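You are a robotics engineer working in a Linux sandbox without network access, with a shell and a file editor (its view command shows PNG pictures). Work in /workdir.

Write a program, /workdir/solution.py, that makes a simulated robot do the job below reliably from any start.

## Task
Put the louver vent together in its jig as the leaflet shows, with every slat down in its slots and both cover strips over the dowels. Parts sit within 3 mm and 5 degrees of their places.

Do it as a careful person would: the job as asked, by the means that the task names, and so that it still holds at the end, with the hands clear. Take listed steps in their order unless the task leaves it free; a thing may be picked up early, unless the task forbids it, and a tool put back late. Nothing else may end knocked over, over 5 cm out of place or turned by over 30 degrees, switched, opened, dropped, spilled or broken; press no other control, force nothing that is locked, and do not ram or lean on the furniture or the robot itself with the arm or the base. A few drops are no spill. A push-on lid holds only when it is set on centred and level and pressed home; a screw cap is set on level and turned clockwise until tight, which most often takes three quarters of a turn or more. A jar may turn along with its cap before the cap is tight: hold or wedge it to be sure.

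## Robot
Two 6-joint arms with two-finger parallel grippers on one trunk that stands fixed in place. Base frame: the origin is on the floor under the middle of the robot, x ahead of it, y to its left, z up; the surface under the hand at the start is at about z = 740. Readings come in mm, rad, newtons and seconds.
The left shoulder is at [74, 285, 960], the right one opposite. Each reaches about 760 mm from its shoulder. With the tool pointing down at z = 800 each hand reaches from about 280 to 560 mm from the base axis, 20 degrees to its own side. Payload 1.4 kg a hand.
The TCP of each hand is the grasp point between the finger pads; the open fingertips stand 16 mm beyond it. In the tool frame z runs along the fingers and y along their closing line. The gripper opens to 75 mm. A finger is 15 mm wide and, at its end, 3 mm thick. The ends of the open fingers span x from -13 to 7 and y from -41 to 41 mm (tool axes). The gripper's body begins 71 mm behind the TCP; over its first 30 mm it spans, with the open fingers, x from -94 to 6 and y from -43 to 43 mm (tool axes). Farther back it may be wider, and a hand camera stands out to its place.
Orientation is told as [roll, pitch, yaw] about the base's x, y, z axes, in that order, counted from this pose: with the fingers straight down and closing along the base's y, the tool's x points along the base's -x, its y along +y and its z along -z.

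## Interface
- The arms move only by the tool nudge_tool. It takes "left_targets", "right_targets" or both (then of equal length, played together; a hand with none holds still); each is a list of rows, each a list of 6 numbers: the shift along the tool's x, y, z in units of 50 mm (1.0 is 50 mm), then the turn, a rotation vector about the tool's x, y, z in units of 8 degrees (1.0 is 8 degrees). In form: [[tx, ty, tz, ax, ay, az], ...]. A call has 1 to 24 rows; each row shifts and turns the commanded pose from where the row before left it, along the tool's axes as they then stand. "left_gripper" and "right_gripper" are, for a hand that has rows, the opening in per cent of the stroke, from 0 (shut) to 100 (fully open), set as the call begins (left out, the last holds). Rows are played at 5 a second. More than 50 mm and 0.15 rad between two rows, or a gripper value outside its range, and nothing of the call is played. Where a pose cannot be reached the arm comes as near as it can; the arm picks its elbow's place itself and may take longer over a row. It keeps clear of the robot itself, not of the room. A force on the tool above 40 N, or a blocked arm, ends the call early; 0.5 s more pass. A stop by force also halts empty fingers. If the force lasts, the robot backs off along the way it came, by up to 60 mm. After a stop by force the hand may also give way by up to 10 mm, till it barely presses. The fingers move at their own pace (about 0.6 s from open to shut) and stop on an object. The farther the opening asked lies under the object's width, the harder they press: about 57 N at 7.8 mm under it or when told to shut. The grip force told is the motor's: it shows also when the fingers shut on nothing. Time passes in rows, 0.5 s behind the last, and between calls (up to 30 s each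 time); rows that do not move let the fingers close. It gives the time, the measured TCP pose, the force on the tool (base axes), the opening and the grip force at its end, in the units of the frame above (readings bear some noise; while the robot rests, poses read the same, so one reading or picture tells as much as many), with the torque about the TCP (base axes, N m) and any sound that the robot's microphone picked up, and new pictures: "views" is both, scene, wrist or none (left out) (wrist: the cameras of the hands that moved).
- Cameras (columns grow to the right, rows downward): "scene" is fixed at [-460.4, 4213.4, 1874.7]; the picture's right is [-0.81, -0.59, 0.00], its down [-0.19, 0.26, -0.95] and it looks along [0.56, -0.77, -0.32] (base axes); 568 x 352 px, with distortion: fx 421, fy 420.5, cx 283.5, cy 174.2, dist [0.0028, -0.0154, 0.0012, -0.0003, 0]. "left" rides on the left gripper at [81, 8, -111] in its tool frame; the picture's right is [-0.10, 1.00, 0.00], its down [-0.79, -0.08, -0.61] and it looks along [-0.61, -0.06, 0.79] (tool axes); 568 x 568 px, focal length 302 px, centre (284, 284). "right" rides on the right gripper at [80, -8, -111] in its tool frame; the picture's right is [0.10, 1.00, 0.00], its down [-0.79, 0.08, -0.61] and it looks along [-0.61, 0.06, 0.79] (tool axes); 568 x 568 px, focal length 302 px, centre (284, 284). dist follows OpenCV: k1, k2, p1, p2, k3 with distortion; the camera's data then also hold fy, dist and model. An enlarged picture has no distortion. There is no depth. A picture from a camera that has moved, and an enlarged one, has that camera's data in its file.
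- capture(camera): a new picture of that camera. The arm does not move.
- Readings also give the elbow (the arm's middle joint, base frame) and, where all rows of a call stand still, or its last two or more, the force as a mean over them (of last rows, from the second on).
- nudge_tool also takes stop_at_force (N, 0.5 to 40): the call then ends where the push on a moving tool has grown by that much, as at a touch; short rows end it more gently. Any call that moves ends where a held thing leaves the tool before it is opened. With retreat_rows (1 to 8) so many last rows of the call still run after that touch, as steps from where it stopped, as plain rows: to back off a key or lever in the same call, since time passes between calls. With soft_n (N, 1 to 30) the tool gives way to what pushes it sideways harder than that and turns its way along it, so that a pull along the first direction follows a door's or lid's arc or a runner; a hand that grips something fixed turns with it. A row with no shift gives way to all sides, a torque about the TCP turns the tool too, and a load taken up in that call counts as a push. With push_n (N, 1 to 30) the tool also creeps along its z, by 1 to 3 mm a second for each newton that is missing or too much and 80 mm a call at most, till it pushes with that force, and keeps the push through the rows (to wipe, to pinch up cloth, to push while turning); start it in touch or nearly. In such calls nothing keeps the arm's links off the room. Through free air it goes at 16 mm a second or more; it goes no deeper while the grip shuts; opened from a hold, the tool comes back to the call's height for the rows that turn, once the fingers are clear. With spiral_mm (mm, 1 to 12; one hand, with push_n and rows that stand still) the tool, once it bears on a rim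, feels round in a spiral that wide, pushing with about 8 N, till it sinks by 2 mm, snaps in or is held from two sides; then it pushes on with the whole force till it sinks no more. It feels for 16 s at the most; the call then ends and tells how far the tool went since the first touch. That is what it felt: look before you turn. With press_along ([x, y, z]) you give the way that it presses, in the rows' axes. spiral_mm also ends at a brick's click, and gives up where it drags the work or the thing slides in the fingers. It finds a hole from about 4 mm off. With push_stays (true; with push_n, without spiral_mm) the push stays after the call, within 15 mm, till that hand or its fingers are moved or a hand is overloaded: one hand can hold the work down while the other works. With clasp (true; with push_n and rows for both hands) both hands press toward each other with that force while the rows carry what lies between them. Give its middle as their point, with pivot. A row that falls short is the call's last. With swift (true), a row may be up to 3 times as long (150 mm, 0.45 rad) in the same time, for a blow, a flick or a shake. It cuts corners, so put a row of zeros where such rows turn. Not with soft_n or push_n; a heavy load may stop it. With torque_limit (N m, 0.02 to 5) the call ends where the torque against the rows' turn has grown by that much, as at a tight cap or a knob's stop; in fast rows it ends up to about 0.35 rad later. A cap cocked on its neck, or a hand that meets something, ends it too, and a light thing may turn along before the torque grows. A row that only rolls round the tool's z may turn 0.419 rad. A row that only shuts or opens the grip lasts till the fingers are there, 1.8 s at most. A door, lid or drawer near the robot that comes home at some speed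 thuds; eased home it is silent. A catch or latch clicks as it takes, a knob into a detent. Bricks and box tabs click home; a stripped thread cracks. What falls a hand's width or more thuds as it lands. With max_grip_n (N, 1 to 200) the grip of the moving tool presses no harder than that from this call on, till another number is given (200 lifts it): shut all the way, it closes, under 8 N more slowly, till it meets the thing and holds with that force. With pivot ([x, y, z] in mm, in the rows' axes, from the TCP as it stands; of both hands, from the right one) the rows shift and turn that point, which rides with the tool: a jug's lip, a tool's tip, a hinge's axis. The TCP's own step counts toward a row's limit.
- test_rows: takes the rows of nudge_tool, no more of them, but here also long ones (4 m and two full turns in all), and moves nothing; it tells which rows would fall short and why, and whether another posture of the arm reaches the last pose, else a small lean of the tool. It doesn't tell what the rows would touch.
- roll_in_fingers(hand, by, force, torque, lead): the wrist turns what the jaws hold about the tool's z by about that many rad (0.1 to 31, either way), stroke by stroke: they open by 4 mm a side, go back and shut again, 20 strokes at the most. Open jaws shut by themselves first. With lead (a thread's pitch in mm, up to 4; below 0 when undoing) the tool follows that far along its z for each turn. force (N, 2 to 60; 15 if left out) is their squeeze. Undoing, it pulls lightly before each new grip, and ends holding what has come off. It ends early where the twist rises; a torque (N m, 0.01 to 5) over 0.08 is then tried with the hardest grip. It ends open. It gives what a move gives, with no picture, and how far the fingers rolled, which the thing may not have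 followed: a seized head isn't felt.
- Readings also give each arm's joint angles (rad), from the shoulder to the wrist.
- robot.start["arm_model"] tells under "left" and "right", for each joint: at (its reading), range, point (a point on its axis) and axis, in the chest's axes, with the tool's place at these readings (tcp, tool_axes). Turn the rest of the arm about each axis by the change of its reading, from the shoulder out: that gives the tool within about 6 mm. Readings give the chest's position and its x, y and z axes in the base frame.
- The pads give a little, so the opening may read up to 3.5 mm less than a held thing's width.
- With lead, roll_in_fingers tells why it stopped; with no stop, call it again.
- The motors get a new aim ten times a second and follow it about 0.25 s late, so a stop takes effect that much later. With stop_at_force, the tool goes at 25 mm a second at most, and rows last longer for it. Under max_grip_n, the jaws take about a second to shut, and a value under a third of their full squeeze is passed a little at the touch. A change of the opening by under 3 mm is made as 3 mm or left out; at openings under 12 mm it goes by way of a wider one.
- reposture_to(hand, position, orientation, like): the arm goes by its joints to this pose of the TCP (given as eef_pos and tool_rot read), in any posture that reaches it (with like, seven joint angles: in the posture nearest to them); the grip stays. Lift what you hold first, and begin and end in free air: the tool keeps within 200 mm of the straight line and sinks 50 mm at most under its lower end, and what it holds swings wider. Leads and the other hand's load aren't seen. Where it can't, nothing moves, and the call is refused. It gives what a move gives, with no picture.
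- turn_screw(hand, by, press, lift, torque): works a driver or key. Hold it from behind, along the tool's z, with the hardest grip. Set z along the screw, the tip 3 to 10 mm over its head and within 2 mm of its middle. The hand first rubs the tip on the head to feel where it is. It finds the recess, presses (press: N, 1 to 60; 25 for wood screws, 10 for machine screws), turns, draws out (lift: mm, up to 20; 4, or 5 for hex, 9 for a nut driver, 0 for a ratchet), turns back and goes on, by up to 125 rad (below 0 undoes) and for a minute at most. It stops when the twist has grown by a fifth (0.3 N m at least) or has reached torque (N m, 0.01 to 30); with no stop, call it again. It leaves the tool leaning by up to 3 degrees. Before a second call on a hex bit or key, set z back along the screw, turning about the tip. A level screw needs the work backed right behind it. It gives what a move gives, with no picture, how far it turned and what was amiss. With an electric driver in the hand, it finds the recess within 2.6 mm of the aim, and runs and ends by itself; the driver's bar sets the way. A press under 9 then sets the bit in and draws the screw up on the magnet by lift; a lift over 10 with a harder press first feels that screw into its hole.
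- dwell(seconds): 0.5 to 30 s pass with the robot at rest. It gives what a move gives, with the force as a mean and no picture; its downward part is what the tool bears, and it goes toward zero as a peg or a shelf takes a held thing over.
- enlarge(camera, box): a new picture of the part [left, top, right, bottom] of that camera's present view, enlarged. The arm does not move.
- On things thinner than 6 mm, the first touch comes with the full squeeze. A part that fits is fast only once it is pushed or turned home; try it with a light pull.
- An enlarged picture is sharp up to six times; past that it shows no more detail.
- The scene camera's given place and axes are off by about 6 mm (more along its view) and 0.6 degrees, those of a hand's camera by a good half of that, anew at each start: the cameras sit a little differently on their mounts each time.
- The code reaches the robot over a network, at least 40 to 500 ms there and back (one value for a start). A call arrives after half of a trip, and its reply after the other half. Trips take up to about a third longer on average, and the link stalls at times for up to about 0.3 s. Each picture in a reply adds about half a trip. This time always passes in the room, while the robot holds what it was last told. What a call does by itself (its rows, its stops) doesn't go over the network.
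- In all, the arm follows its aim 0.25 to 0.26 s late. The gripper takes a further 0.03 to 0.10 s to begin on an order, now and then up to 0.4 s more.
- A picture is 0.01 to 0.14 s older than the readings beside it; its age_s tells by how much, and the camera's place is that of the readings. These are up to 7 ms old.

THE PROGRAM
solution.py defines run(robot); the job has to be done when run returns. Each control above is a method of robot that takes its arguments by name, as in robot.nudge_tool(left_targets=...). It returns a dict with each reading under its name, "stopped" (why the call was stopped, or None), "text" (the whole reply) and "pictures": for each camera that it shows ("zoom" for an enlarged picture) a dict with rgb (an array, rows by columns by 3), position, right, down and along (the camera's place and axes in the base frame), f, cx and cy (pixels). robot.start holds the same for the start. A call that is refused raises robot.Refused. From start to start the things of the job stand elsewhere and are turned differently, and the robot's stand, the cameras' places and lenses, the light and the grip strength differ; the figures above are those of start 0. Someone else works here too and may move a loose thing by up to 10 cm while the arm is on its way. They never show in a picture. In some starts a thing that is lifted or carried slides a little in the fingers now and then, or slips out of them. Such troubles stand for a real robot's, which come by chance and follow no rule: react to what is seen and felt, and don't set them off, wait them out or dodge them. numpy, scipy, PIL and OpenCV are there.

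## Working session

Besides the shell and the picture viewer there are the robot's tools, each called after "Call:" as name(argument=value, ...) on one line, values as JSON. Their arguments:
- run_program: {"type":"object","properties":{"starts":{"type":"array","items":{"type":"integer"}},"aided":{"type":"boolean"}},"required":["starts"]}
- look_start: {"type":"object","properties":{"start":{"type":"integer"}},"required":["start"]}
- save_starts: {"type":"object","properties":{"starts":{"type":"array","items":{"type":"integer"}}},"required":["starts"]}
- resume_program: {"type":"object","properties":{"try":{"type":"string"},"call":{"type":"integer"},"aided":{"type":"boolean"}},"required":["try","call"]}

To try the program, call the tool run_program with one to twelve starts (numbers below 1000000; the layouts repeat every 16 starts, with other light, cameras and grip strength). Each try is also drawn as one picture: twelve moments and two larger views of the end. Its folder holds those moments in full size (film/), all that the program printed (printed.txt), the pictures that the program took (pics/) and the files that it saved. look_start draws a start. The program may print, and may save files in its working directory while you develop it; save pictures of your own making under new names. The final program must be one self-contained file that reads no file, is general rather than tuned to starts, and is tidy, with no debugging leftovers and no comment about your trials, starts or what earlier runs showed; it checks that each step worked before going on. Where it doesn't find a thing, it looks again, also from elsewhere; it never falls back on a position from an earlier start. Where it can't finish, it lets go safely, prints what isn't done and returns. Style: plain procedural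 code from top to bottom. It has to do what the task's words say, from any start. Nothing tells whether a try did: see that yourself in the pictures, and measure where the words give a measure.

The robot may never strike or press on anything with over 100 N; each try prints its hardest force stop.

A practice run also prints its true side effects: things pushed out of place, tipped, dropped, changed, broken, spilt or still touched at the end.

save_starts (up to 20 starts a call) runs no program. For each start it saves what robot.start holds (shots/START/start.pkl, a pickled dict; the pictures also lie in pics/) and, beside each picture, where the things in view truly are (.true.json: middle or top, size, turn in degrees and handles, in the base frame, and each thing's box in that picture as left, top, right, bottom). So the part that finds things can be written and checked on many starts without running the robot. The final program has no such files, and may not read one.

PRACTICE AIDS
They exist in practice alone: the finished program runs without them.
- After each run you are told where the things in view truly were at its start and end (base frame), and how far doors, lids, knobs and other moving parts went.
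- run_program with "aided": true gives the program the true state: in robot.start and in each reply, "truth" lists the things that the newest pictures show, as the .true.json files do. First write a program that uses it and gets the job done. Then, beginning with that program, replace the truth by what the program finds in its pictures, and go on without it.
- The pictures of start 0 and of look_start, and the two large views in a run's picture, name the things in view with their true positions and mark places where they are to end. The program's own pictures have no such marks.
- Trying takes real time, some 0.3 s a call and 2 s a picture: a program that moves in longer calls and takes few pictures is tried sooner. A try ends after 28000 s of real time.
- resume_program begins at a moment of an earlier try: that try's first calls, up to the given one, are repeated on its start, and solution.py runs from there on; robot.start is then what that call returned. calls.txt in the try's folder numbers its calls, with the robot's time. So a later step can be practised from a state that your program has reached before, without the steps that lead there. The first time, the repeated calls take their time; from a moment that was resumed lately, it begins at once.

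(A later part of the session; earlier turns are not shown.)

```bash
cd /workdir; cat src/h_job.py
```

```text
# ---------------------------------------------------------------- taking and placing
# The way into each seat, in the seat's frame: rows of x, then y and z of the end that goes in first
# and y and z of the other end. Each part feels along what it meets, so the rows overshoot a little.

STILE_WAY = (168, [(4, -4, 32, -4, 32), (4, -4, 18, -4, 28), (4, -4, 7, -4, 18), (-3.5, -4, 7, -4, 18),
                   (-3.5, -4, 6.5, -4, 6.5), (0, 3.5, 6, 3.5, 6), (0, 1.5, 0, 1.5, 0)])
WAY_IN = {
    'near stile': STILE_WAY, 'far stile': STILE_WAY,
    'rail': (82, [(3.5, 4, 45, 4, 45), (3.5, 4, 26, 4, 33), (3.5, 4, 14.5, 4, 23), (-3.5, 4, 14.5, 4, 23),
                  (-3.5, 4, 14, 4, 14), (0, -3.5, 14, -3.5, 14), (0, -1, 0, -1, 0)]),
    'dowel': (100, [(0, 0, 55, 0, 55), (0, 0, 42, 0, 42), (0, 0, 35, 0, 35)]),
    'slat': (87, [(3.5, 14, 58, 14, 58), (3.5, 5, 45, 5, 56), (3.5, -1.4, 37, 3, 48), (-3, -1.5, 36, 3, 47),
                  (-3, -1.5, 35, 3, 42.5), (-3, -1.5, 34, -1.5, 36), (0, -0.5, 26, -0.5, 26), (0, 0, 0, 0, 0)]),
    'strip': (149, [(0, 0, 36, 0, 36), (0, 0, 26, 0, 26), (0, 0, 14, 0, 14), (0, 0, 0, 0, 0)])}


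def way_in(kind, lift, mirrored):
    half, rows = WAY_IN[kind]
    x, y1, z1, y2, z2 = np.array(rows, float).T
    z1, z2, sign = np.maximum(z1 - lift, 0), np.maximum(z2 - lift, 0), -1 if mirrored else 1
    slope = sign * np.degrees(0.5 / half)
    return shift(sign * x, (y1 + y2) / 2, (z1 + z2) / 2) @ spin(0, slope * (z1 - z2), slope * (y2 - y1))


def borne_out(tally, least=0.42):
    return support(tally) > least and tally[1, 0] + 1.5 > 0.8 * least * tally[1, 1]


def merit(tally):
    """Like credit, but ends that are out of sight tell nothing against a fit."""
    return 0 if tally is None else credit(tally + [[0, 0], [1.5, 0]])


def refit(name, views, trials, about=np.eye(4), loose=None):
    """Fit a thing anew from each start and doubt, both told in the frame about. Gives the best tally borne out."""
    saved, before, best = snapshot(), marks(name, NODE[name]['T']), (0, None, None)
    for k, (start, doubt) in enumerate(trials):
        for order in (views, views[::-1])[:len(views) if k else 1]:
            NODE[name]['T'] = NODE[name]['T'] @ about @ start @ inv(about)
            loosen(loose or name, doubt, about)
            tally = sum(measure_all(view, [name])[name] for view in order)
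            moved = np.linalg.norm(marks(name, NODE[name]['T']) - before, axis=1).mean()
            score = merit(tally) - 0.02 * min(k, 4) - 0.012 * min(moved, 8) / len(views)
            if borne_out(tally) and score > best[0] and (tally[1, 0] > 6 or moved < 26):
                best = score, snapshot(), tally
            restore(saved)
        if best[0] > 0.7:
            break
    if best[1]:
        restore(best[1])
    take_reading(views[-1]['reply'])
    return best[2]


def refit_in_hand(name, views):
    """A held part can slide on the pads, across them or along itself, and swing about them."""
    T = NODE[name]['T']
    trials = [(shift(), spread((mm, 0.1, mm), (0.2 + mm / 10, degrees, 0.2)))
              for mm, degrees in ((0.7, 0.7), (4, 4), (13, 11))]
    if NODE[name]['kind'] == 'dowel':
        trials = trials[:len(views) + 1]
    else:
        along, across = (axis * (1, 0, 1) for axis in (T[:3, 0], np.cross(T[:3, 0], (0, 1, 0))))
        trials += [(frame(across * mm), spread((6, 0.3, 6), (1.5, 7, 0.2))) for mm in (16, -16)]
        for step in (1, -1, 2, -2, 3, -3):
            trials += [(frame(along * 28 * step), trials[2][1]), (spin(y=22 * step), spread((8, 0.3, 8), (1.5, 10, 0.2)))]
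    return refit(name, views, trials, inv(T) @ PADS)


def views_on(hand, name, points=()):
    """This hand's view as it stands, enlarged too if the part is small in it; its neighbours are fitted."""
    views = [take_view(hand)]
    neighbours(name, views[0])
    for view in close_view(views[0], np.vstack([marks(name), *points])):
        neighbours(name, view)
        views = [view]
    return views


def lose(name):
    set_node(name, 'jig', inv(pose('jig')) @ pose(name), spread(1, 0.5))
    NODE[name]['known'] = False


def forget(name):
    """Take a thing as lost. A slat or dowel in its holder is at first taken to have been moved with that."""
    holder = NODE[name]['parent']
    if holder in ('comb', 'block') and JOB['missed'].count(name) < 2:
        NODE[holder]['known'] = False
        JOB['missed'].append(name)
    else:
        lose(name)


def let_go(hand, width):
    """Open the fingers; the part is then taken to be where they held it."""
    name = ARM[hand]['holds']
    set_node(name, 'jig', inv(pose('jig')) @ pose(name), spread(1, 0.5))
    ARM[hand]['holds'] = None
    set_grip(hand, max(width, 13))


def still_there(hand, name):
    """Look whether a part lies where it lay. A bar's end has to be seen, if need be from elsewhere."""
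    holder, views = NODE[name]['parent'], views_on(hand, name)
    if holder in HANDS:
        return refit_in_hand(name, views) is not None
    trials, loose = [(shift(), spread(0.7, 0.3)), (shift(), spread(3, 1.5))], name if holder == 'jig' else holder
    tally = refit(name, views, trials, loose=loose)
    if tally is None or tally[1, 1] < 4:
        go(hand, choose_view(hand, [marks(name)], [pose(name)[:3, 0]], [pose(hand + ' camera')[:3, 3]]))
        tally = refit(name, views_on(hand, name), trials, loose=loose)
    if tally is None:
        forget(name)
    return tally is not None


def take(leg):
    """Look at the part from just over it, grip it and lift it."""
    hand, name = leg['hand'], leg['name']
    holder, kind = NODE[name]['parent'], NODE[name]['kind']
    aloft, way = holder in HANDS, way_out(name)

    def tool(mm):
        return within_reach(hand, back_off(pose(name) @ leg['approach'], mm, way))

    go(hand, tool(70), leg['opening'])
    if not still_there(hand, name):
        raise Setback(f'the {name} was not where it had been')
    if gap(pose(hand), tool(70))[0] > 25:
        go(hand, tool(70))
    settle(hand, tool(30), within=1.5)
    thin_and_flat = holder == 'jig' and MODEL[kind]['half'].min() < 6 and np.ptp(marks(name)[:, 2]) < 30
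    glide(hand, [pose(name) @ leg['approach'] @ shift(z=2.5 * thin_and_flat)], 5, jiggle=0.5)
    set_grip(hand, 0)
    if ARM[hand]['width'] < leg['width'] - 4.2:
        set_grip(hand, leg['opening'])
        glide(hand, [back_off(pose(hand), 60, way)])
        if not aloft:
            forget(name)
        raise Setback(f'the fingers missed the {name}')
    askew = min(gap(leg['approach'], S @ leg['grasp'])[1] for S in symmetries(kind)) / 10
    set_node(name, hand, inv(leg['grasp']), spread(0.3, 0.5))
    loosen(name, spread((1.5 + askew, 0, 1.5 + askew), (0.5, 1 + askew, 0.3)), leg['grasp'] @ PADS)
    ARM[hand].update(holds=name, misses=0)
    if aloft:
        ARM[holder]['holds'] = None
        set_grip(holder, ARM[holder]['width'] + 20)
        glide(holder, [back_off(pose(holder), 55, None)])
    else:
        start = pose(hand)
        glide(hand, [back_off(start, 28, way)], 4, jiggle=0.5)
        glide(hand, [within_reach(hand, back_off(start, 70, way))])
    if kind not in ('slat', 'dowel'):
        refit_in_hand(name, [take_view(hand)])


def leave(leg):
    """Bring the held part to its stopover: hold it out to the other hand, or set it on the table."""
    hand, name = leg['hand'], leg['name']
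    T = leg['stopover'] @ leg['grasp']
    if leg['aloft']:
        go(hand, T)
        settle(hand, T)
        return
    go(hand, back_off(T, 40))
    refit_in_hand(name, [view_of(OTHER[hand], [marks(name)], [pose(name)[:3, 0], UP])])
    T = leg['stopover'] @ inv(NODE[name]['T'])
    settle(hand, back_off(T, 20))
    glide(hand, [back_off(T, -8)], 3)
    let_go(hand, leg['width'] + 18)
    glide(hand, [back_off(T, 60)])


def surroundings(seat):
    """Points of the jig and of the seated parts close to a seat."""
    points = np.vstack([put(pose(n), MODEL[NODE[n]['kind']]['edges'][:, :3]) for n in ['jig'] + JOB['seated']])
    local = put(inv(seat_frame(seat) @ seat['fit']), points)
    near = np.flatnonzero((np.abs(local) < MODEL[seat['kind']]['half'] + 25).all(1) & (points[:, 2] > TABLE + BOARD + 5))
    return points[near[::len(near) // 60 + 1]]


def off_seat(name, seat, part=None):
    """How far the two ends of a part lie from their places, in the seat's axes."""
    half = MODEL[seat['kind']]['half'][0]
    ends = triple([-half, half], 0, 0)
    have = put(inv(seat_frame(seat)) @ pose(name), ends)
    want = put(seat['fit'] if part is None else part, ends)
    return min((have - want, have[::-1] - want), key=np.linalg.norm)


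def height(leg, seat):
    """How far a part stands over the place at which it is to be let go."""
    return off_seat(leg['name'], seat, leg['part'])[:, 2].mean()


def tool_at(leg, seat, offset):
    """The tool's pose that holds the part so far off the place at which it is to be let go."""
    return seat_frame(seat) @ offset @ leg['part'] @ inv(NODE[leg['name']]['T'])


def work_in(leg, seat, way):
    """Take a loose-fitting part along its way in, pushing while it hangs back. True if it went in."""
    hand, name, out = leg['hand'], leg['name'], seat_frame(seat)[:3, 2]

    def work_to(offsets, forces):
        glide(hand, tool_at(leg, seat, offsets), 1.5, 0.5, push=-out * forces[0])
        for newtons in (*forces[1:], None):
            behind = height(leg, seat) - offsets[-1][2, 3]
            if behind < 1.5 or not newtons:
                return behind
            glide(hand, [tool_at(leg, seat, shift(z=behind - 2) @ offsets[-1])], 2.5, 0.7, 1.3, -out * newtons)

    if work_to(way[2:-1], [0, 2.5, 4.5]) > 3.5:
        return False
    weight = 2 * (seat['kind'] != 'slat')
    behind = work_to(way[-1:], weight + np.array([0, 3, 6, 10]))
    glide(hand, [tool_at(leg, seat, shift(z=behind))], 3, 0.5, push=-out * weight)
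    refit_in_hand(name, views_on(OTHER[hand], name, [surroundings(seat)]))
    return off_seat(name, seat, leg['part'])[:, 2].max() < (8 if seat['kind'] in ('slat', 'strip') else 4)


def drive_home(leg, seat):
    """Press a held dowel into its tight hole, harder each time. False if it stands beside the hole."""
    hand, high = leg['hand'], height(leg, seat)
    with contextlib.suppress(Setback):
        for count, newtons in enumerate(DOWEL_PUSHES):
            glide(hand, [tool_at(leg, seat, shift(z=high - 1))], 8, 0.3, 0.6, -UP * newtons)
            glide(hand, [tool_at(leg, seat, shift(z=height(leg, seat) + 0.3 * newtons))], 10, 0.3, 0.6, -UP)
            high = height(leg, seat)
            if count == 1 and (high > 35.5 or np.abs(off_seat(leg['name'], seat)[:, :2]).max(1).min() > 6):
                return False
            if high < 0.8:
                break
    return True


def release(leg, seat):
    hand, out = leg['hand'], seat_frame(seat)[:3, 2]
    let_go(hand, leg['release'])
    glide(hand, [frame(out * 25) @ pose(hand), frame(out * 35 + UP * 30) @ pose(hand)], 6)


def watch(hand, name, seat):
    """Take a hand's camera to a new place from which it sees the part and its seat."""
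    post = choose_view(hand, [marks(name), surroundings(seat)], [pose(name)[:3, 0], seat_frame(seat)[:3, 2]], JOB['eyes'])
    JOB['eyes'].append((post @ NODE[hand + ' camera']['T'])[:3, 3])
    go(hand, post, 0)


def put_in(leg, seat):
    """Carry the held part over its seat, work it in while the other hand watches, and let go."""
    hand, name, kind = leg['hand'], leg['name'], seat['kind']
    way = way_in(kind, leg['part'][2, 3] if kind in ('slat', 'strip') else 0, ARM[hand]['misses'] % 2)
    ARM[hand]['misses'] += 1
    go(hand, tool_at(leg, seat, way[0]))
    settle(hand, tool_at(leg, seat, way[0]), within=3)
    for least in (0.6, 0.54, 0.48):
        watch(OTHER[hand], name, seat)
        around = [surroundings(seat)]
        if merit(refit_in_hand(name, views_on(OTHER[hand], name, around) + views_on(hand, name, around))) > least:
            break
    else:
        raise Setback(f'the {name} was not seen in the hand')
    if gap(pose(hand), tool_at(leg, seat, way[0]))[0] > 12 or solve(hand, tool_at(leg, seat, way[-1]))[1] < -4:
        raise Setback(f'the {name} had slid in the fingers')
    settle(hand, tool_at(leg, seat, way[1]), 5)
    if kind == 'dowel':
        glide(hand, tool_at(leg, seat, way[2:]), 1.5, 0.5)
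    if not (drive_home(leg, seat) if kind == 'dowel' else work_in(leg, seat, way)):
        glide(hand, tool_at(leg, seat, way[1::-1]), 3, jiggle=0.6)
        raise Setback(f'the {name} did not go in')
    release(leg, seat)


def drive_again(leg, seat):
    """Grip a dowel that stands too high in its hole afresh, and press it on."""
    hand, name = leg['hand'], leg['name']
    T = seat_frame(seat) @ shift(z=height(leg, seat)) @ leg['part'] @ leg['grasp']
    go(hand, back_off(T, 50), leg['release'])
    settle(hand, back_off(T, 22))
    glide(hand, [T], 3, jiggle=0.5)
    set_grip(hand, 0)
    set_node(name, hand, inv(pose(hand)) @ pose(name), spread(0.5, 0.5))
    ARM[hand]['holds'] = name
    drive_home(leg, seat)
    release(leg, seat)


def push_home(leg, seat, newtons):
    """Press a part that stands too high down into its seat with the shut fingertips."""
    hand, F, half = leg['hand'], seat_frame(seat), MODEL[seat['kind']]['half']
    high = off_seat(leg['name'], seat)[:, 2]
    along = np.clip((high[1] - high[0]) / 10, -0.6, 0.6) * half[0]
    R = (F @ leg['part'] @ leg['grasp'])[:3, :3]
    tip = (np.interp(R[:, 0] @ F[:3, 2], (-0.1, 0.1), (FINGER_FRONT, FINGER[0, 1])), 0, 16)
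    over, down = (frame(put(F, [(along, 0, half[2] + z)])[0] - R @ tip, R) for z in (high.max() + 10, -2))
    go(hand, back_off(over, 30), 0)
    settle(hand, over, 6)
    glide(hand, [down], 1.5, jiggle=0.5)
    glide(hand, [pose(hand)], 2.5, 0.5, 1, -F[:3, 2] * newtons)
    glide(hand, [over, back_off(over, 40)], 6)


def over_seat(name, seat):
    """True if a part is in line with its seat, however high it stands."""
    beside, ends = np.abs(off_seat(name, seat)[:, :2]).max(1), seat_frame(seat) @ seat['fit'] @ symmetries(seat['kind'])
    return (beside.min() if seat['kind'] == 'dowel' else beside.max()) < 4 and min(gap(T, pose(name))[1] for T in ends) < 15


def sits(name, seat):
    return over_seat(name, seat) and off_seat(name, seat)[:, 2].max() < 2


def see_in_seat(hand, name, seat):
    """Find a part that was let go in or over its seat. If it is not seen or seems amiss, look from elsewhere."""
    F, tilt = seat_frame(seat), np.degrees(1 / MODEL[seat['kind']]['half'][0])
    trials = [(shift(z=z), spread((mm, mm, high), (1.4 if seat['kind'] == 'slat' else 2 * mm, tilt * high, tilt * mm)))
              for z, high, mm in ((-0.5, 0.7, 0.7), (4, 2.2, 0.8), (12, 4.5, 1.5), (26, 8, 3))]
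    for mover in (None, OTHER[hand], hand):
        if mover:
            watch(mover, name, seat)
        views = views_on(OTHER[hand], name, [surroundings(seat)]) + views_on(hand, name)
        set_node(name, 'jig', inv(pose('jig')) @ F @ seat['fit'], spread(0.5, 0.2))
        if refit(name, views, trials, inv(seat['fit'])) is None:
            lose(name)
        elif mover or sits(name, seat):
            return
    search(name)


def check_seat(leg, seat):
    """Look whether a part that was let go sits in its seat, and press it home if it stands proud."""
    name, dowel = leg['name'], seat['kind'] == 'dowel'
    for newtons in (3, 7, 12, None):
        see_in_seat(leg['hand'], name, seat)
        if sits(name, seat):
            seat['name'] = name
            return
        if not over_seat(name, seat):
            raise Setback(f'the {name} lies beside its seat')
        if newtons and dowel:
            drive_again(leg, seat)
        elif newtons:
            push_home(leg, seat, newtons)
    seat['leg'] = None
    raise (DeadEnd if dowel else Setback)(f'the {name} does not go down into its seat')


# ---------------------------------------------------------------- the job

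def next_leg(spare, seat):
    """The best leg for a part that is in a hand, else for those astray, else for the outer ones in their holder."""
    held, astray = ([n for n in spare if NODE[n]['parent'] in places] for places in (HANDS, ['jig']))
    legs = [leg for leg in (plan_leg(name, seat) for name in held or astray or sorted({spare[0], spare[-1]})) if leg]
    if not legs:
        raise Setback('no way to take it was found')
    return min(legs, key=lambda leg: leg['cost'])


def notice_drops():
    """If a part has slipped out of the fingers, take it as lost and lift the hand clear of where it may lie."""
    take_reading(JOB['robot'].dwell(seconds=0.5))
    for hand in HANDS:
        name = ARM[hand]['holds']
        if name and ARM[hand]['width'] < 1.2:
            ARM[hand]['holds'] = None
            lose(name)
            low = clearance(present_balls(hand), [])
            glide(hand, [within_reach(hand, back_off(pose(hand), max(headroom() + 20 - low, 0)))])


def put_away(hand):
    """Lower what a hand still holds onto a free place of the bench, and let go."""
    name, rng = ARM[hand]['holds'], JOB['rng']
    low = marks(name)[:, 2].min() - TABLE
    T = frame(rng.uniform((-300, -300, -low), (300, 300, -low), (3000, 3))) @ pose(hand)
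    T[:, :3, :3] = spin(z=rng.uniform(-90, 90, len(T)))[:, :3, :3] @ T[:, :3, :3]
    T = T[reach_cost(hand, T, back_off(T, 60)) < np.inf]
    arms = balls(hand, solve(hand, back_off(T, 12))[0], ARM[hand]['width'] + 18, load_of(hand))
    T = T[np.argmax(np.minimum(clearance(arms, obstacles()), 10) - np.linalg.norm(T[:, :3, 3] - pose(hand)[:3, 3], axis=1) / 300)]
    go(hand, back_off(T, 50))
    glide(hand, [back_off(T, -4)], 4)
    let_go(hand, ARM[hand]['width'] + 18)
    glide(hand, [back_off(T, 60)])


def advance(seat):
    """Take the next step toward filling a seat; once a part sits there, the seat gets its name."""
    notice_drops()
    spare = [name for name, node in NODE.items() if node['kind'] == seat['kind'] and name not in JOB['seated']]
    lost, leg = [name for name in spare if not known(name)], seat['leg']
    if leg and NODE[leg['name']]['parent'] == 'jig' and over_seat(leg['name'], seat):
        check_seat(leg, seat)
    elif lost and not any(ARM[hand]['holds'] for hand in HANDS):
        search(lost[0] if NODE[lost[0]]['parent'] == 'jig' else NODE[lost[0]]['parent'])
    else:
        leg = next_leg(spare, seat)
        if 'approach' in leg:
            take(leg)
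        elif 'stopover' in leg:
            leave(leg)
        else:
            seat['leg'] = leg
            put_in(leg, seat)
            check_seat(leg, seat)


def fill(seat):
    """Get a part into this seat, planning afresh after each setback."""
    JOB.update(eyes=[], setbacks=[], missed=[], shyness=0)
    for _ in range(60):
        try:
            advance(seat)
        except Setback as setback:
            JOB['setbacks'].append(setback)
        if seat['name']:
            JOB['seated'].append(seat['name'])
            return
        if len(JOB['setbacks']) > 15:
            raise DeadEnd(JOB['setbacks'][-1])
    raise DeadEnd('it took too many steps')


def run(robot):
    JOB.update(robot=robot, seated=[])
    build_models()
    start_filter(robot.start)
    seats = list_seats()
    try:
        for hand in HANDS:
            measure_fingers(make_view(hand, robot.start['pictures'][hand]))
        survey()
        for seat in seats:
            fill(seat)
    except (DeadEnd, robot.Refused) as why:
        print(f'Stopped: {why}. Not done:', ', '.join(seat['title'] for seat in seats if not seat['name']) + '.')
    take_reading(robot.dwell(seconds=0.5))
    for hand in sorted(HANDS, key=lambda hand: not ARM[hand]['holds']):
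        try:
            notice_drops()
            if ARM[hand]['holds']:
                put_away(hand)
            park(hand)
        except Setback as setback:
            print(f'The {hand} hand was not drawn back: {setback}.')
```

```bash
cd /workdir; cat src/a_head.py src/e_motion.py
```

```text
"""Put the louver vent together in its jig.

The hand cameras measure everything. Edge models of the parts are fitted to each picture, and one
Kalman filter holds the poses of the parts together with the errors of both arms. Grasps, views and
paths are chosen from the arm model. Lengths are in mm, poses are 4 x 4 matrices in the base frame.
"""
import contextlib
import itertools

import cv2
import numpy as np
from scipy.ndimage import gaussian_filter1d
from scipy.sparse.csgraph import dijkstra
from scipy.spatial import ConvexHull
from scipy.spatial.distance import cdist
from scipy.spatial.transform import Rotation

HANDS = ('left', 'right')
OTHER = {'left': 'right', 'right': 'left'}
TABLE = 740.0
STROKE = 75.0
UP = np.array([0.0, 0.0, 1.0])

JOB = {}      # the robot, the filter's covariance and the random generator
ARM = {}      # per hand: its build, its errors, its last reading and its command
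NODE = {}     # per frame in the filter: its parent, its pose there and its place in the covariance
MODEL = {}    # per kind of thing: edges, solids and size


# ---------------------------------------------------------------- poses

def unit(v):
    v = np.asarray(v, float)
    return v / np.maximum(np.linalg.norm(v, axis=-1, keepdims=True), 1e-12)


def turn(v):
    v = np.asarray(v, float)
    return Rotation.from_rotvec(v.reshape(-1, 3)).as_matrix().reshape(v.shape + (3,))


def frame(p=(0, 0, 0), R=np.eye(3)):
    p, R = np.asarray(p, float), np.asarray(R, float)
    T = np.zeros(np.broadcast_shapes(p.shape[:-1], R.shape[:-2]) + (4, 4))
    T[..., :3, :3], T[..., :3, 3], T[..., 3, 3] = R, p, 1
    return T


def triple(x, y, z):
    return np.stack(np.broadcast_arrays(x, y, z), -1).astype(float)


def shift(x=0, y=0, z=0):
    return frame(triple(x, y, z))


def spin(x=0, y=0, z=0):
    """A pure turn by a rotation vector in degrees."""
    return frame(R=turn(np.radians(triple(x, y, z))))


def inv(T):
    R = np.swapaxes(T[..., :3, :3], -1, -2)
    return frame(-(R @ T[..., :3, 3:])[..., 0], R)


def put(T, points):
    return np.asarray(points, float) @ np.swapaxes(T[..., :3, :3], -1, -2) + T[..., None, :3, 3]


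def twist(d):
    return frame(d[..., :3], turn(d[..., 3:]))


def untwist(T):
    return np.r_[T[:3, 3], Rotation.from_matrix(T[:3, :3]).as_rotvec()]


def adjoint(T):
    R = T[:3, :3]
    return np.block([[R, np.cross(T[:3, 3], R.T).T], [np.zeros((3, 3)), R]])


def gap(A, B):
    """Distance in mm and angle in degrees between two poses."""
    d = untwist(inv(A) @ B)
    return np.linalg.norm(d[:3]), np.degrees(np.linalg.norm(d[3:]))


def spread(mm, degrees):
    return np.r_[np.broadcast_to(mm, 3), np.radians(np.broadcast_to(degrees, 3))]


def grid(*axes):
    return [g.ravel() for g in np.meshgrid(*axes, indexing='ij')]


# ---------------------------------------------------------------- arm model

# Balls round the hand, as rows of centre and radius in the tool frame: palm, wrist, camera and fingers.
PALM_BALLS = np.array([(x, y, -78, 34) for x in (-68, -44, -20) for y in (-30, 30)]
                      + [(-44, 0, -120, 52), (25, 0, -122, 24), (58, 0, -122, 24), (86, 0, -120, 28)], float)
OWN_BALLS = np.vstack([PALM_BALLS[[0, 1, 4, 5, 6]], (86, 0, -124, 38), (-10, 0, -10, 38)])
STIFFNESS = np.array([80, 80, 80, 10, 10, 10])    # N m per rad


def learn_arm(start, hand):
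    """Read the link lengths and joint ranges from the robot's own description."""
    told = start['arm_model'][hand]
    used = [0, 1, 3, 4, 5, 6]
    points = np.array(told['point'])[used] + start['chest position']
    axes = unit(np.array(told['axis'])[used])
    T = frame(np.add(told['tcp'], start['chest position']),
              Rotation.from_matrix(np.array(told['tool_axes']).T).as_matrix())
    wrist = points[5] + axes[5] * ((points[4] - points[5]) @ axes[5])
    arm = ARM[hand] = dict(
        base=points[0] * [1, 1, 0],
        shoulder=(np.linalg.norm(points[1, :2] - points[0, :2]), points[1, 2]),
        links=np.linalg.norm(np.diff(np.vstack([points[1:4], wrist]), axis=0), axis=1),
        wrist=put(inv(T), [wrist])[0], errors=np.zeros(12), holds=None, trail=[], jammed=False)
    at = angles(hand, T)[0]
    sign = np.sign((forward(hand, at)[2] * axes).sum(1))
    ends = at[:, None] + sign[:, None] * (np.array(told['range'])[used] - np.array(told['at'])[used, None])
    arm['low'], arm['high'] = ends.min(1), ends.max(1)


def angles(hand, T):
    """Joint angles for tool poses, and by how many mm the arm could still stretch."""
    arm = ARM[hand]
    upper, fore, last = arm['links']
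    x, y, z = T[..., :3, 0], T[..., :3, 1], T[..., :3, 2]
    wrist = T[..., :3, 3] + T[..., :3, :3] @ arm['wrist'] - arm['base']
    out = unit(wrist * [1, 1, 0])
    side = np.cross(UP, out)
    lean = np.arcsin(np.clip((z * side).sum(-1), -1, 1))
    dip = np.pi / 2 - np.arctan2((z * out).sum(-1), -z[..., 2])
    r = (wrist * out).sum(-1) - arm['shoulder'][0] - last * np.cos(dip)
    h = wrist[..., 2] - arm['shoulder'][1] + last * np.sin(dip)
    span = np.hypot(r, h)
    bend = np.arccos(np.clip((span ** 2 - upper ** 2 - fore ** 2) / (2 * upper * fore), -1, 1))
    lift = -np.arctan2(h, r) - np.arctan2(fore * np.sin(bend), upper + fore * np.cos(bend))
    roll = np.arctan2((x * side).sum(-1), (y * side).sum(-1))
    a = np.stack([np.arctan2(out[..., 1], out[..., 0]), lift, bend, dip - lift - bend, lean, roll], -1)
    return a, upper + fore - span


def forward(hand, a):
    """Tool pose, a point on each joint's axis and those axes, for joint angles."""
    arm = ARM[hand]
    out = triple(np.cos(a[..., 0]), np.sin(a[..., 0]), 0)
    side = np.cross(UP, out)
    points = [arm['base'] + 0 * out, arm['base'] + out * arm['shoulder'][0] + UP * arm['shoulder'][1]]
    for k, length in enumerate(arm['links']):
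        dip = a[..., 1:k + 2].sum(-1, keepdims=True)
        link = out * np.cos(dip) - UP * np.sin(dip)
        points.append(points[-1] + length * link)
    lean, roll = a[..., 4:5], a[..., 5:6]
    z = link * np.cos(lean) + side * np.sin(lean)
    across = side * np.cos(lean) - link * np.sin(lean)
    y = across * np.cos(roll) - np.cross(across, z) * np.sin(roll)
    R = np.stack([np.cross(y, z), y, z], -1)
    axes = np.stack([UP + 0 * out, side, side, side, np.cross(link, side), z], -2)
    return frame(points[-1] - R @ arm['wrist'], R), np.stack(points + points[-1:], -2), axes


def weight_torques(hand, a):
    """Rough torque of the arm's own weight on each joint, in N m."""
    T, points, axes = forward(hand, a)
    centres = [(points[..., k, :] + points[..., k + 1, :]) / 2 for k in (1, 2, 3, 4)]
    centres.append(put(T, [(-25, 0, -85)])[..., 0, :])
    torques = np.zeros(a.shape)
    for k, (centre, kg) in enumerate(zip(centres, (1.3, 1.0, 0.45, 0.4, 0.75))):
        moment = np.cross(centre[..., None, :] - points, -UP * kg * 0.00981)
        torques[..., :k + 2] += (moment * axes).sum(-1)[..., :k + 2]
    return torques


def joint_errors(hand, a):
    errors = ARM[hand]['errors']
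    return errors[:6] + errors[6:] * weight_torques(hand, a)


def true_pose(hand, a):
    """Where the tool truly is when the joints read a; also the joints' points and axes."""
    base = NODE[hand + ' base']['T']
    T, points, axes = forward(hand, a + joint_errors(hand, a))
    return base @ T @ NODE[hand + ' play']['T'], put(base, points), axes @ base[:3, :3].T


def own_room(hand, a):
    """How far a hand stays from where the robot would stop it for its trunk or the arm's own shoulder."""
    T, points, _ = forward(hand, a)
    centres, radii = put(T, OWN_BALLS[:, :3]), OWN_BALLS[:, 3]
    trunk, wrist = (np.linalg.norm(np.maximum(p[..., ::2] - (137, 866), 0), axis=-1) for p in (centres, points[..., 3:5, :]))
    out = centres - points[..., 1:2, :]
    upper = unit(points[..., 2:3, :] - points[..., 1:2, :])
    arm = np.linalg.norm(out - upper * np.maximum((out * upper).sum(-1, keepdims=True), 0), axis=-1) - 42
    foot = np.linalg.norm(np.maximum(np.abs(centres - ARM[hand]['base']) - UP * 960, 0), axis=-1) - 56
    return np.minimum((np.min([trunk, arm, foot], 0) - radii).min(-1), wrist.min(-1) - 80) - JOB['shyness']


def solve(hand, T):
    """The joint readings that truly put the tool at T, and the room left to the arm's limits."""
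    arm = ARM[hand]
    a, stretch = angles(hand, inv(NODE[hand + ' base']['T']) @ T @ inv(NODE[hand + ' play']['T']))
    a = a - joint_errors(hand, a)
    upper, fore = arm['links'][:2]
    span = np.sqrt(upper ** 2 + fore ** 2 + 2 * upper * fore * np.cos(np.maximum(a[..., 2], 0)))
    limits = 100 * np.minimum(a - arm['low'], arm['high'] - a)[..., [0, 1, 3, 4, 5]].min(-1) - 6
    folded = 100 * (arm['high'][2] - a[..., 2]) - 10
    return a, np.min([stretch - 5, upper + fore - span - 5, limits, folded, own_room(hand, a) - 2], 0)


# ---------------------------------------------------------------- keeping clear
# An arm is a set of balls, rows of centre and radius, and what it holds is a set of points.

JOINT_MM = np.array([450, 400, 300, 200, 170, 130])    # about how far each joint moves the hand per rad
LINK = 48.0                                            # radius of the arm's links


def finger_balls(width):
    rows = []
    for z in (14.5, 10, 5, -1, -8, -16, -25, -35, -46):
        back, thick = (np.interp(-z, -FINGER[:, 0], FINGER[:, k]) for k in (1, 2))
        r = max(thick, 3) / 2
        rows += [(x, side * (width / 2 + r), z, r) for x in np.linspace(back + r, FINGER_FRONT - r, 4) for side in (-1, 1)]
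    return np.array(rows)


def balls(hand, a, width, load=None):
    """The arm's balls in the room at the joint readings a; load is a kind and its pose in the hand."""
    T, points, axes = true_pose(hand, a)
    own = [finger_balls(width), PALM_BALLS]
    if load:
        edges = MODEL[load[0]]['edges']
        own.append(np.pad(put(load[1], edges[::len(edges) // 90 + 1, :3]), ((0, 0), (0, 1))))
    own = np.vstack(own)
    shoulder, elbow, bend, wrist = (points[..., k, :] for k in (1, 2, 3, 4))
    links = [p + t * (q - p) for p, q in ((shoulder, elbow), (elbow, bend)) for t in np.linspace(0, 1, 5)]
    links += [wrist + t * axes[..., 4, :] for t in (-45, 0, 45)]
    centres = np.concatenate([np.stack(links, -2), put(T, own[:, :3])], -2)
    radii = np.broadcast_to(np.r_[np.full(len(links), LINK), own[:, 3]], centres.shape[:-1])
    return np.concatenate([centres, radii[..., None]], -1)


def load_of(hand):
    name = ARM[hand]['holds']
    return (NODE[name]['kind'], NODE[name]['T']) if name else None


def present_balls(hand, loaded=True):
    return balls(hand, ARM[hand]['angles'], ARM[hand]['width'], load_of(hand) if loaded else None)


def obstacles(but=()):
    names = [n for n in things() if n not in but and NODE[n]['parent'] not in HANDS]
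    return [(pose(n), NODE[n]['kind']) for n in names] + [(np.eye(4), 'mast')]


def clearance(arm, bodies, others=None):
    """The least distance of each set of balls from the table, the bodies and the other arm's balls."""
    flat = arm.reshape(-1, 4)
    least = flat[:, 2] - TABLE
    for T, kind in bodies:
        model = MODEL[kind]
        local = (flat[:, :3] - T[:3, 3]) @ T[:3, :3]
        x, y, z = (np.abs(local) - model['half']).T
        near = np.flatnonzero(np.maximum(np.maximum(x, y), z) - flat[:, 3] < 45)
        planes = model['solids'].transpose(1, 0, 2)
        outside = (planes[..., :3] @ local[near].T + planes[..., 3:]).max(0).min(0)
        least[near] = np.minimum(least[near], outside)
    if others is not None:
        near = np.flatnonzero((np.abs(flat[:, :3] - others[:, :3].mean(0)) < np.ptp(others[:, :3], axis=0) + 160).all(1))
        wary = np.where((flat[near, 3:] == LINK) | (others[:, 3] == LINK), 20 + JOB['shyness'], 3)
        least[near] = np.minimum(least[near], (cdist(flat[near, :3], others[:, :3]) - others[:, 3] - wary).min(1))
    return (least - flat[:, 3]).reshape(arm.shape[:-1]).min(-1)


def point_clearance(points, bodies):
    return clearance(np.concatenate([points, 0 * points[..., :1]], -1), bodies)


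def headroom():
    """How high an arm keeps over the table on its way; higher while a thing may lie anywhere."""
    return 50 if all(known(name) for name in NODE) else 85


def over_bench(points):
    """How far points lie inside the part of the bench on which the things were found."""
    return -(points[..., :2] @ JOB['bench'][:, :2].T + JOB['bench'][:, 2]).max(-1)


def postures_between(hand, start, goal, wide, count=300):
    """Random postures near the way between two; in half of them the tool keeps the tilt of the nearer end."""
    rng = JOB['rng']
    along = np.clip(rng.uniform(-0.25, 1.25, (count, 1)), 0, 1)
    T, end = (true_pose(hand, start + t * (goal - start))[0] for t in (along, np.round(along)))
    M = T @ inv(end)
    yaw = np.degrees(np.arctan2(M[:, 1, 0] - M[:, 0, 1], M[:, 0, 0] + M[:, 1, 1]))
    T[::2, :3, :3] = (spin(z=yaw) @ end)[::2, :3, :3]
    T[:, :3, 3] += rng.normal((0, 0, 50), 45, (count, 3)) * (wide, wide, min(wide + 0.3, 1.3))
    a, room = solve(hand, T @ spin(*rng.normal(0, (6, 6, 12), (count, 3)).T * wide))
    return a[room > 0]


def find_path(hand, goal, width, margin):
    """Joint readings to pass through on a free way to the goal, or None."""
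    start = ARM[hand]['angles']
    bodies, others, load = obstacles(), present_balls(OTHER[hand]), load_of(hand)

    def distances(a):
        arms = balls(hand, a, width, load)
        apart = [clearance(arms, bodies, others), clearance(arms, []) - headroom(), own_room(hand, a) + margin - 5]
        if load:
            apart += [over_bench((true_pose(hand, a)[0] @ load[1])[:, :3, 3]),
                      clearance(arms[:, arms[0, :, 3] == 0], [(np.eye(4), 'beam')])]
        return np.array(apart).T

    def spare(a):
        """Near the two ends of the way the arm may be as close to things, and as low, as it is there."""
        from_ends = np.linalg.norm((a[:, None] - (start, goal)) * JOINT_MM, axis=2)
        return (distances(a) - np.minimum((at_ends - 3 + from_ends[..., None] / 7).min(1), margin)).min(1)

    def free(a, b):
        return spare(np.linspace(a, b, int(np.linalg.norm((a - b) * JOINT_MM) / 18) + 3)).min() > 0

    nodes = np.array([start, goal])
    at_ends = distances(nodes)
    if free(start, goal):
        return nodes
    for wide in (0.4, 1, 1.6, 2.5):
        nodes = np.vstack([nodes, postures_between(hand, start, goal, wide)])
        room = spare(nodes)
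        nodes, room = nodes[room > 0], np.minimum(room[room > 0], 25)
        apart = cdist(nodes * JOINT_MM, nodes * JOINT_MM) + 1
        height = np.maximum(true_pose(hand, nodes)[0][:, 2, 3] - TABLE - 100, 0)
        costs = apart * (1 + apart / (4 * (room + room[:, None]) + 120) + (height + height[:, None]) / 300)
        checked = np.zeros(costs.shape, bool)
        for _ in range(60):
            before, way = dijkstra(costs, indices=1, return_predecessors=True)[1], [0]
            while way[-1] > 1 or len(way) == 1:
                way.append(before[way[-1]])
            if way[-1] < 0:
                break
            for i, j in zip(way, way[1:]):
                if not checked[i, j] and not free(nodes[i], nodes[j]):
                    costs[i, j] = costs[j, i] = 0
                checked[i, j] = True
            if costs[way[:-1], way[1:]].all():
                for k in way[1:-1]:
                    if free(nodes[way[way.index(k) - 1]], nodes[way[way.index(k) + 1]]):
                        way.remove(k)
                return nodes[way]
    return None


# ---------------------------------------------------------------- moving
# The joints are soft and stick. A wobble that dies away leaves them in the middle of their
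# friction, and what then remains between command and reading is kept as the arm's bias.

class Setback(Exception):
    """A step did not work out; the part is looked at and planned for afresh."""


class DeadEnd(Exception):
    """The job cannot go on."""


PADS = shift(-3, 0, 8)
WOBBLE = np.radians([0.6, 1, -1.3, 1, 0.9, 0.9])    # at each joint, a good deal more than its friction holds


def command_for(hand, a):
    T, bias = forward(hand, a)[0], ARM[hand]['bias']
    return frame(T[..., :3, 3] + bias[:3], turn(bias[3:]) @ T[..., :3, :3])


def within_range(hand, a, spare):
    low = ARM[hand]['low'].copy()
    low[2] = 0.1 + spare
    return np.clip(a, low + spare, ARM[hand]['high'] - spare)


def within_reach(hand, T):
    return true_pose(hand, within_range(hand, solve(hand, T)[0], 0.08))[0]


def play(hand, commands, width=None, **options):
    """Send poses to an arm, each drawn back to within its reach. False if it did not get through."""
    arm = ARM[hand]
    commands = forward(hand, within_range(hand, angles(hand, np.array(commands))[0], 0.02))[0]
    if width is not None:
        options[hand + '_gripper'] = float(np.clip(100 * width / STROKE, 0, 100))
    while len(commands):
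        rows = []
        while len(commands) and len(rows) < 24:
            row = untwist(inv(arm['command']) @ commands[0]) / spread(50, 8)
            size = max(np.linalg.norm(row[:3]), np.linalg.norm(row[3:]), 0.98) / 0.98
            rows.append((row / size).tolist())
            arm['command'] = arm['command'] @ twist(row / size * spread(50, 8))
            arm['trail'].append(arm['command'])
            commands = commands[int(size == 1):]
        reply = JOB['robot'].nudge_tool(**{hand + '_targets': rows}, **options)
        take_reading(reply)
        if reply['stopped'] or 'out of reach' in reply['text']:
            reached = np.argmin([np.dot(gap(T, arm['read']), (1, 3)) for T in arm['trail'][-len(rows):]])
            del arm['trail'][reached - len(rows):]
            arm.update(command=arm['read'], jammed=any(part in reply['text'] for part in ("robot's body", 'other arm')))
            JOB['shyness'] += 3 * arm['jammed']
            return False
    return True


def back_out(hand):
    """Take an arm that has come too near the robot itself a little way back along the way it came."""
    arm, way = ARM[hand], [ARM[hand]['command']]
    while arm['trail'] and np.dot(gap(way[-1], arm['read']), (1, 3)) < 50:
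        way.append(arm['trail'].pop())
    arm['jammed'] = False
    play(hand, way[1:] + way[-1:] * 2)


def between(A, B, mm):
    """Poses along the straight way from A to B, at most mm apart at a hand's length from the tool."""
    far, degrees = gap(A, B)
    count = int(max(far, 3 * degrees) / mm) + 1
    return A @ twist(untwist(inv(A) @ B) * np.arange(1, count + 1)[:, None] / count)


def aims(hand, T, push):
    """Joint aims so far beyond the true pose T that the pads press there with this force, and the
    strain of it: from 1 on the robot would call the arm blocked or keep it from its own body."""
    a = solve(hand, T)[0]
    there, points, axes = forward(hand, a)
    beyond = (np.cross((T @ PADS)[..., None, :3, 3] - points, push) * axes).sum(-1) / 1000 / STIFFNESS
    far = np.linalg.norm((forward(hand, a + beyond)[0] - there)[..., :3, 3], axis=-1)
    near = np.minimum(own_room(hand, a), 0) - own_room(hand, a + beyond)
    return a + beyond, np.max([far / 215, np.abs(beyond).max(-1) / 0.36, 1 + near / 30], 0)


def glide(hand, poses, mm=10, jiggle=0, shake=0, push=(0, 0, 0)):
    """Take the tool straight through true poses by mm a row, jiggling on the way and wobbling at the end.

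    With push, the pads press with that force on the way, or with as much of it as the arm can give."""
    commands = [ARM[hand]['command']]
    for T in poses:
        options = (aims(hand, T, np.multiply(push, share)) for share in np.linspace(1, 0, 21))
        a = next(a for a, strain in options if strain <= 1)
        commands.extend(between(commands[-1], command_for(hand, a), mm))
    fading = np.linspace(max(shake, jiggle), 0, 2 + int(11 * max(shake, jiggle)))
    sizes = np.r_[np.full(len(commands) - 1, jiggle), fading]
    a = angles(hand, np.array(commands[1:] + commands[-1:] * len(fading)))[0]
    if not play(hand, forward(hand, a + np.outer(sizes * (-1) ** np.arange(len(a)), WOBBLE))[0]):
        raise Setback('the arm was stopped')


def settle(hand, T, mm=10, within=1.0):
    """Bring the tool to rest at a true pose in free air."""
    arm, before = ARM[hand], ARM[hand]['bias']
    for count in range(4):
        glide(hand, [T], mm, shake=1)
        turned = Rotation.from_matrix(arm['command'][:3, :3] @ arm['read'][:3, :3].T).as_rotvec()
        bias = np.r_[(arm['command'] - arm['read'])[:3, 3], turned]
        arm['bias'] = arm['bias'] + (bias - arm['bias']) * (0.6 if count else 1)
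        far, degrees = gap(pose(hand), T)
        if far < within * (1 + count / 4) and degrees < 0.4 * within:
            return
    if far > 4 + 2 * within:
        arm['bias'] = before
        raise Setback('the hand did not get to its place')


def set_grip(hand, width):
    play(hand, [ARM[hand]['command']] * 5, width)


def park(hand):
    """Fold an arm and swing it out to its side, as far as there is room."""
    swing = np.array([60, 45, 30, 10, 80]) * np.sign(ARM[hand]['base'][1])
    T = frame(ARM[hand]['base'] + 965 * UP) @ spin(z=swing) @ shift(x=235) @ spin(y=185)
    T = T[np.argmax(clearance(balls(hand, solve(hand, T)[0], STROKE, load_of(hand)), obstacles()) > 30)]
    if gap(pose(hand), T)[0] > 30:
        go(hand, T, first=False)


def go(hand, T, width=None, first=True):
    """Take the tool through free air to a true pose. An empty arm that is in the way makes room."""
    arm, other = ARM[hand], OTHER[hand]
    if arm['jammed']:
        back_out(hand)
    goal = solve(hand, within_reach(hand, T))[0]
    widest = max(arm['width'], width or 0)
    crowded = clearance(balls(hand, goal, widest, load_of(hand)), [], present_balls(other)) < 30
    can_park = first and not ARM[other]['holds']
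    way = None if crowded and can_park else find_path(hand, goal, widest, 20)
    if way is None and can_park:
        park(other)
        return go(hand, T, width, False)
    way = find_path(hand, goal, widest, 10) if way is None else way
    if way is None:
        raise Setback('there is no free way')
    along = np.r_[0, np.cumsum(np.linalg.norm(np.diff(way, axis=0) * JOINT_MM, axis=1) + 1e-6)]
    count = int(along[-1] / (20 if arm['holds'] else 28)) + 4
    pace = np.minimum(np.minimum(np.arange(count), np.arange(count)[::-1]) + 1, 4)
    marks = np.cumsum(pace) / pace.sum() * along[-1]
    a = np.array([np.interp(marks, along, column) for column in way.T]).T
    if not play(hand, command_for(hand, np.vstack([a, a[-1:], a[-1:]])), width):
        raise Setback('the arm was stopped')
```

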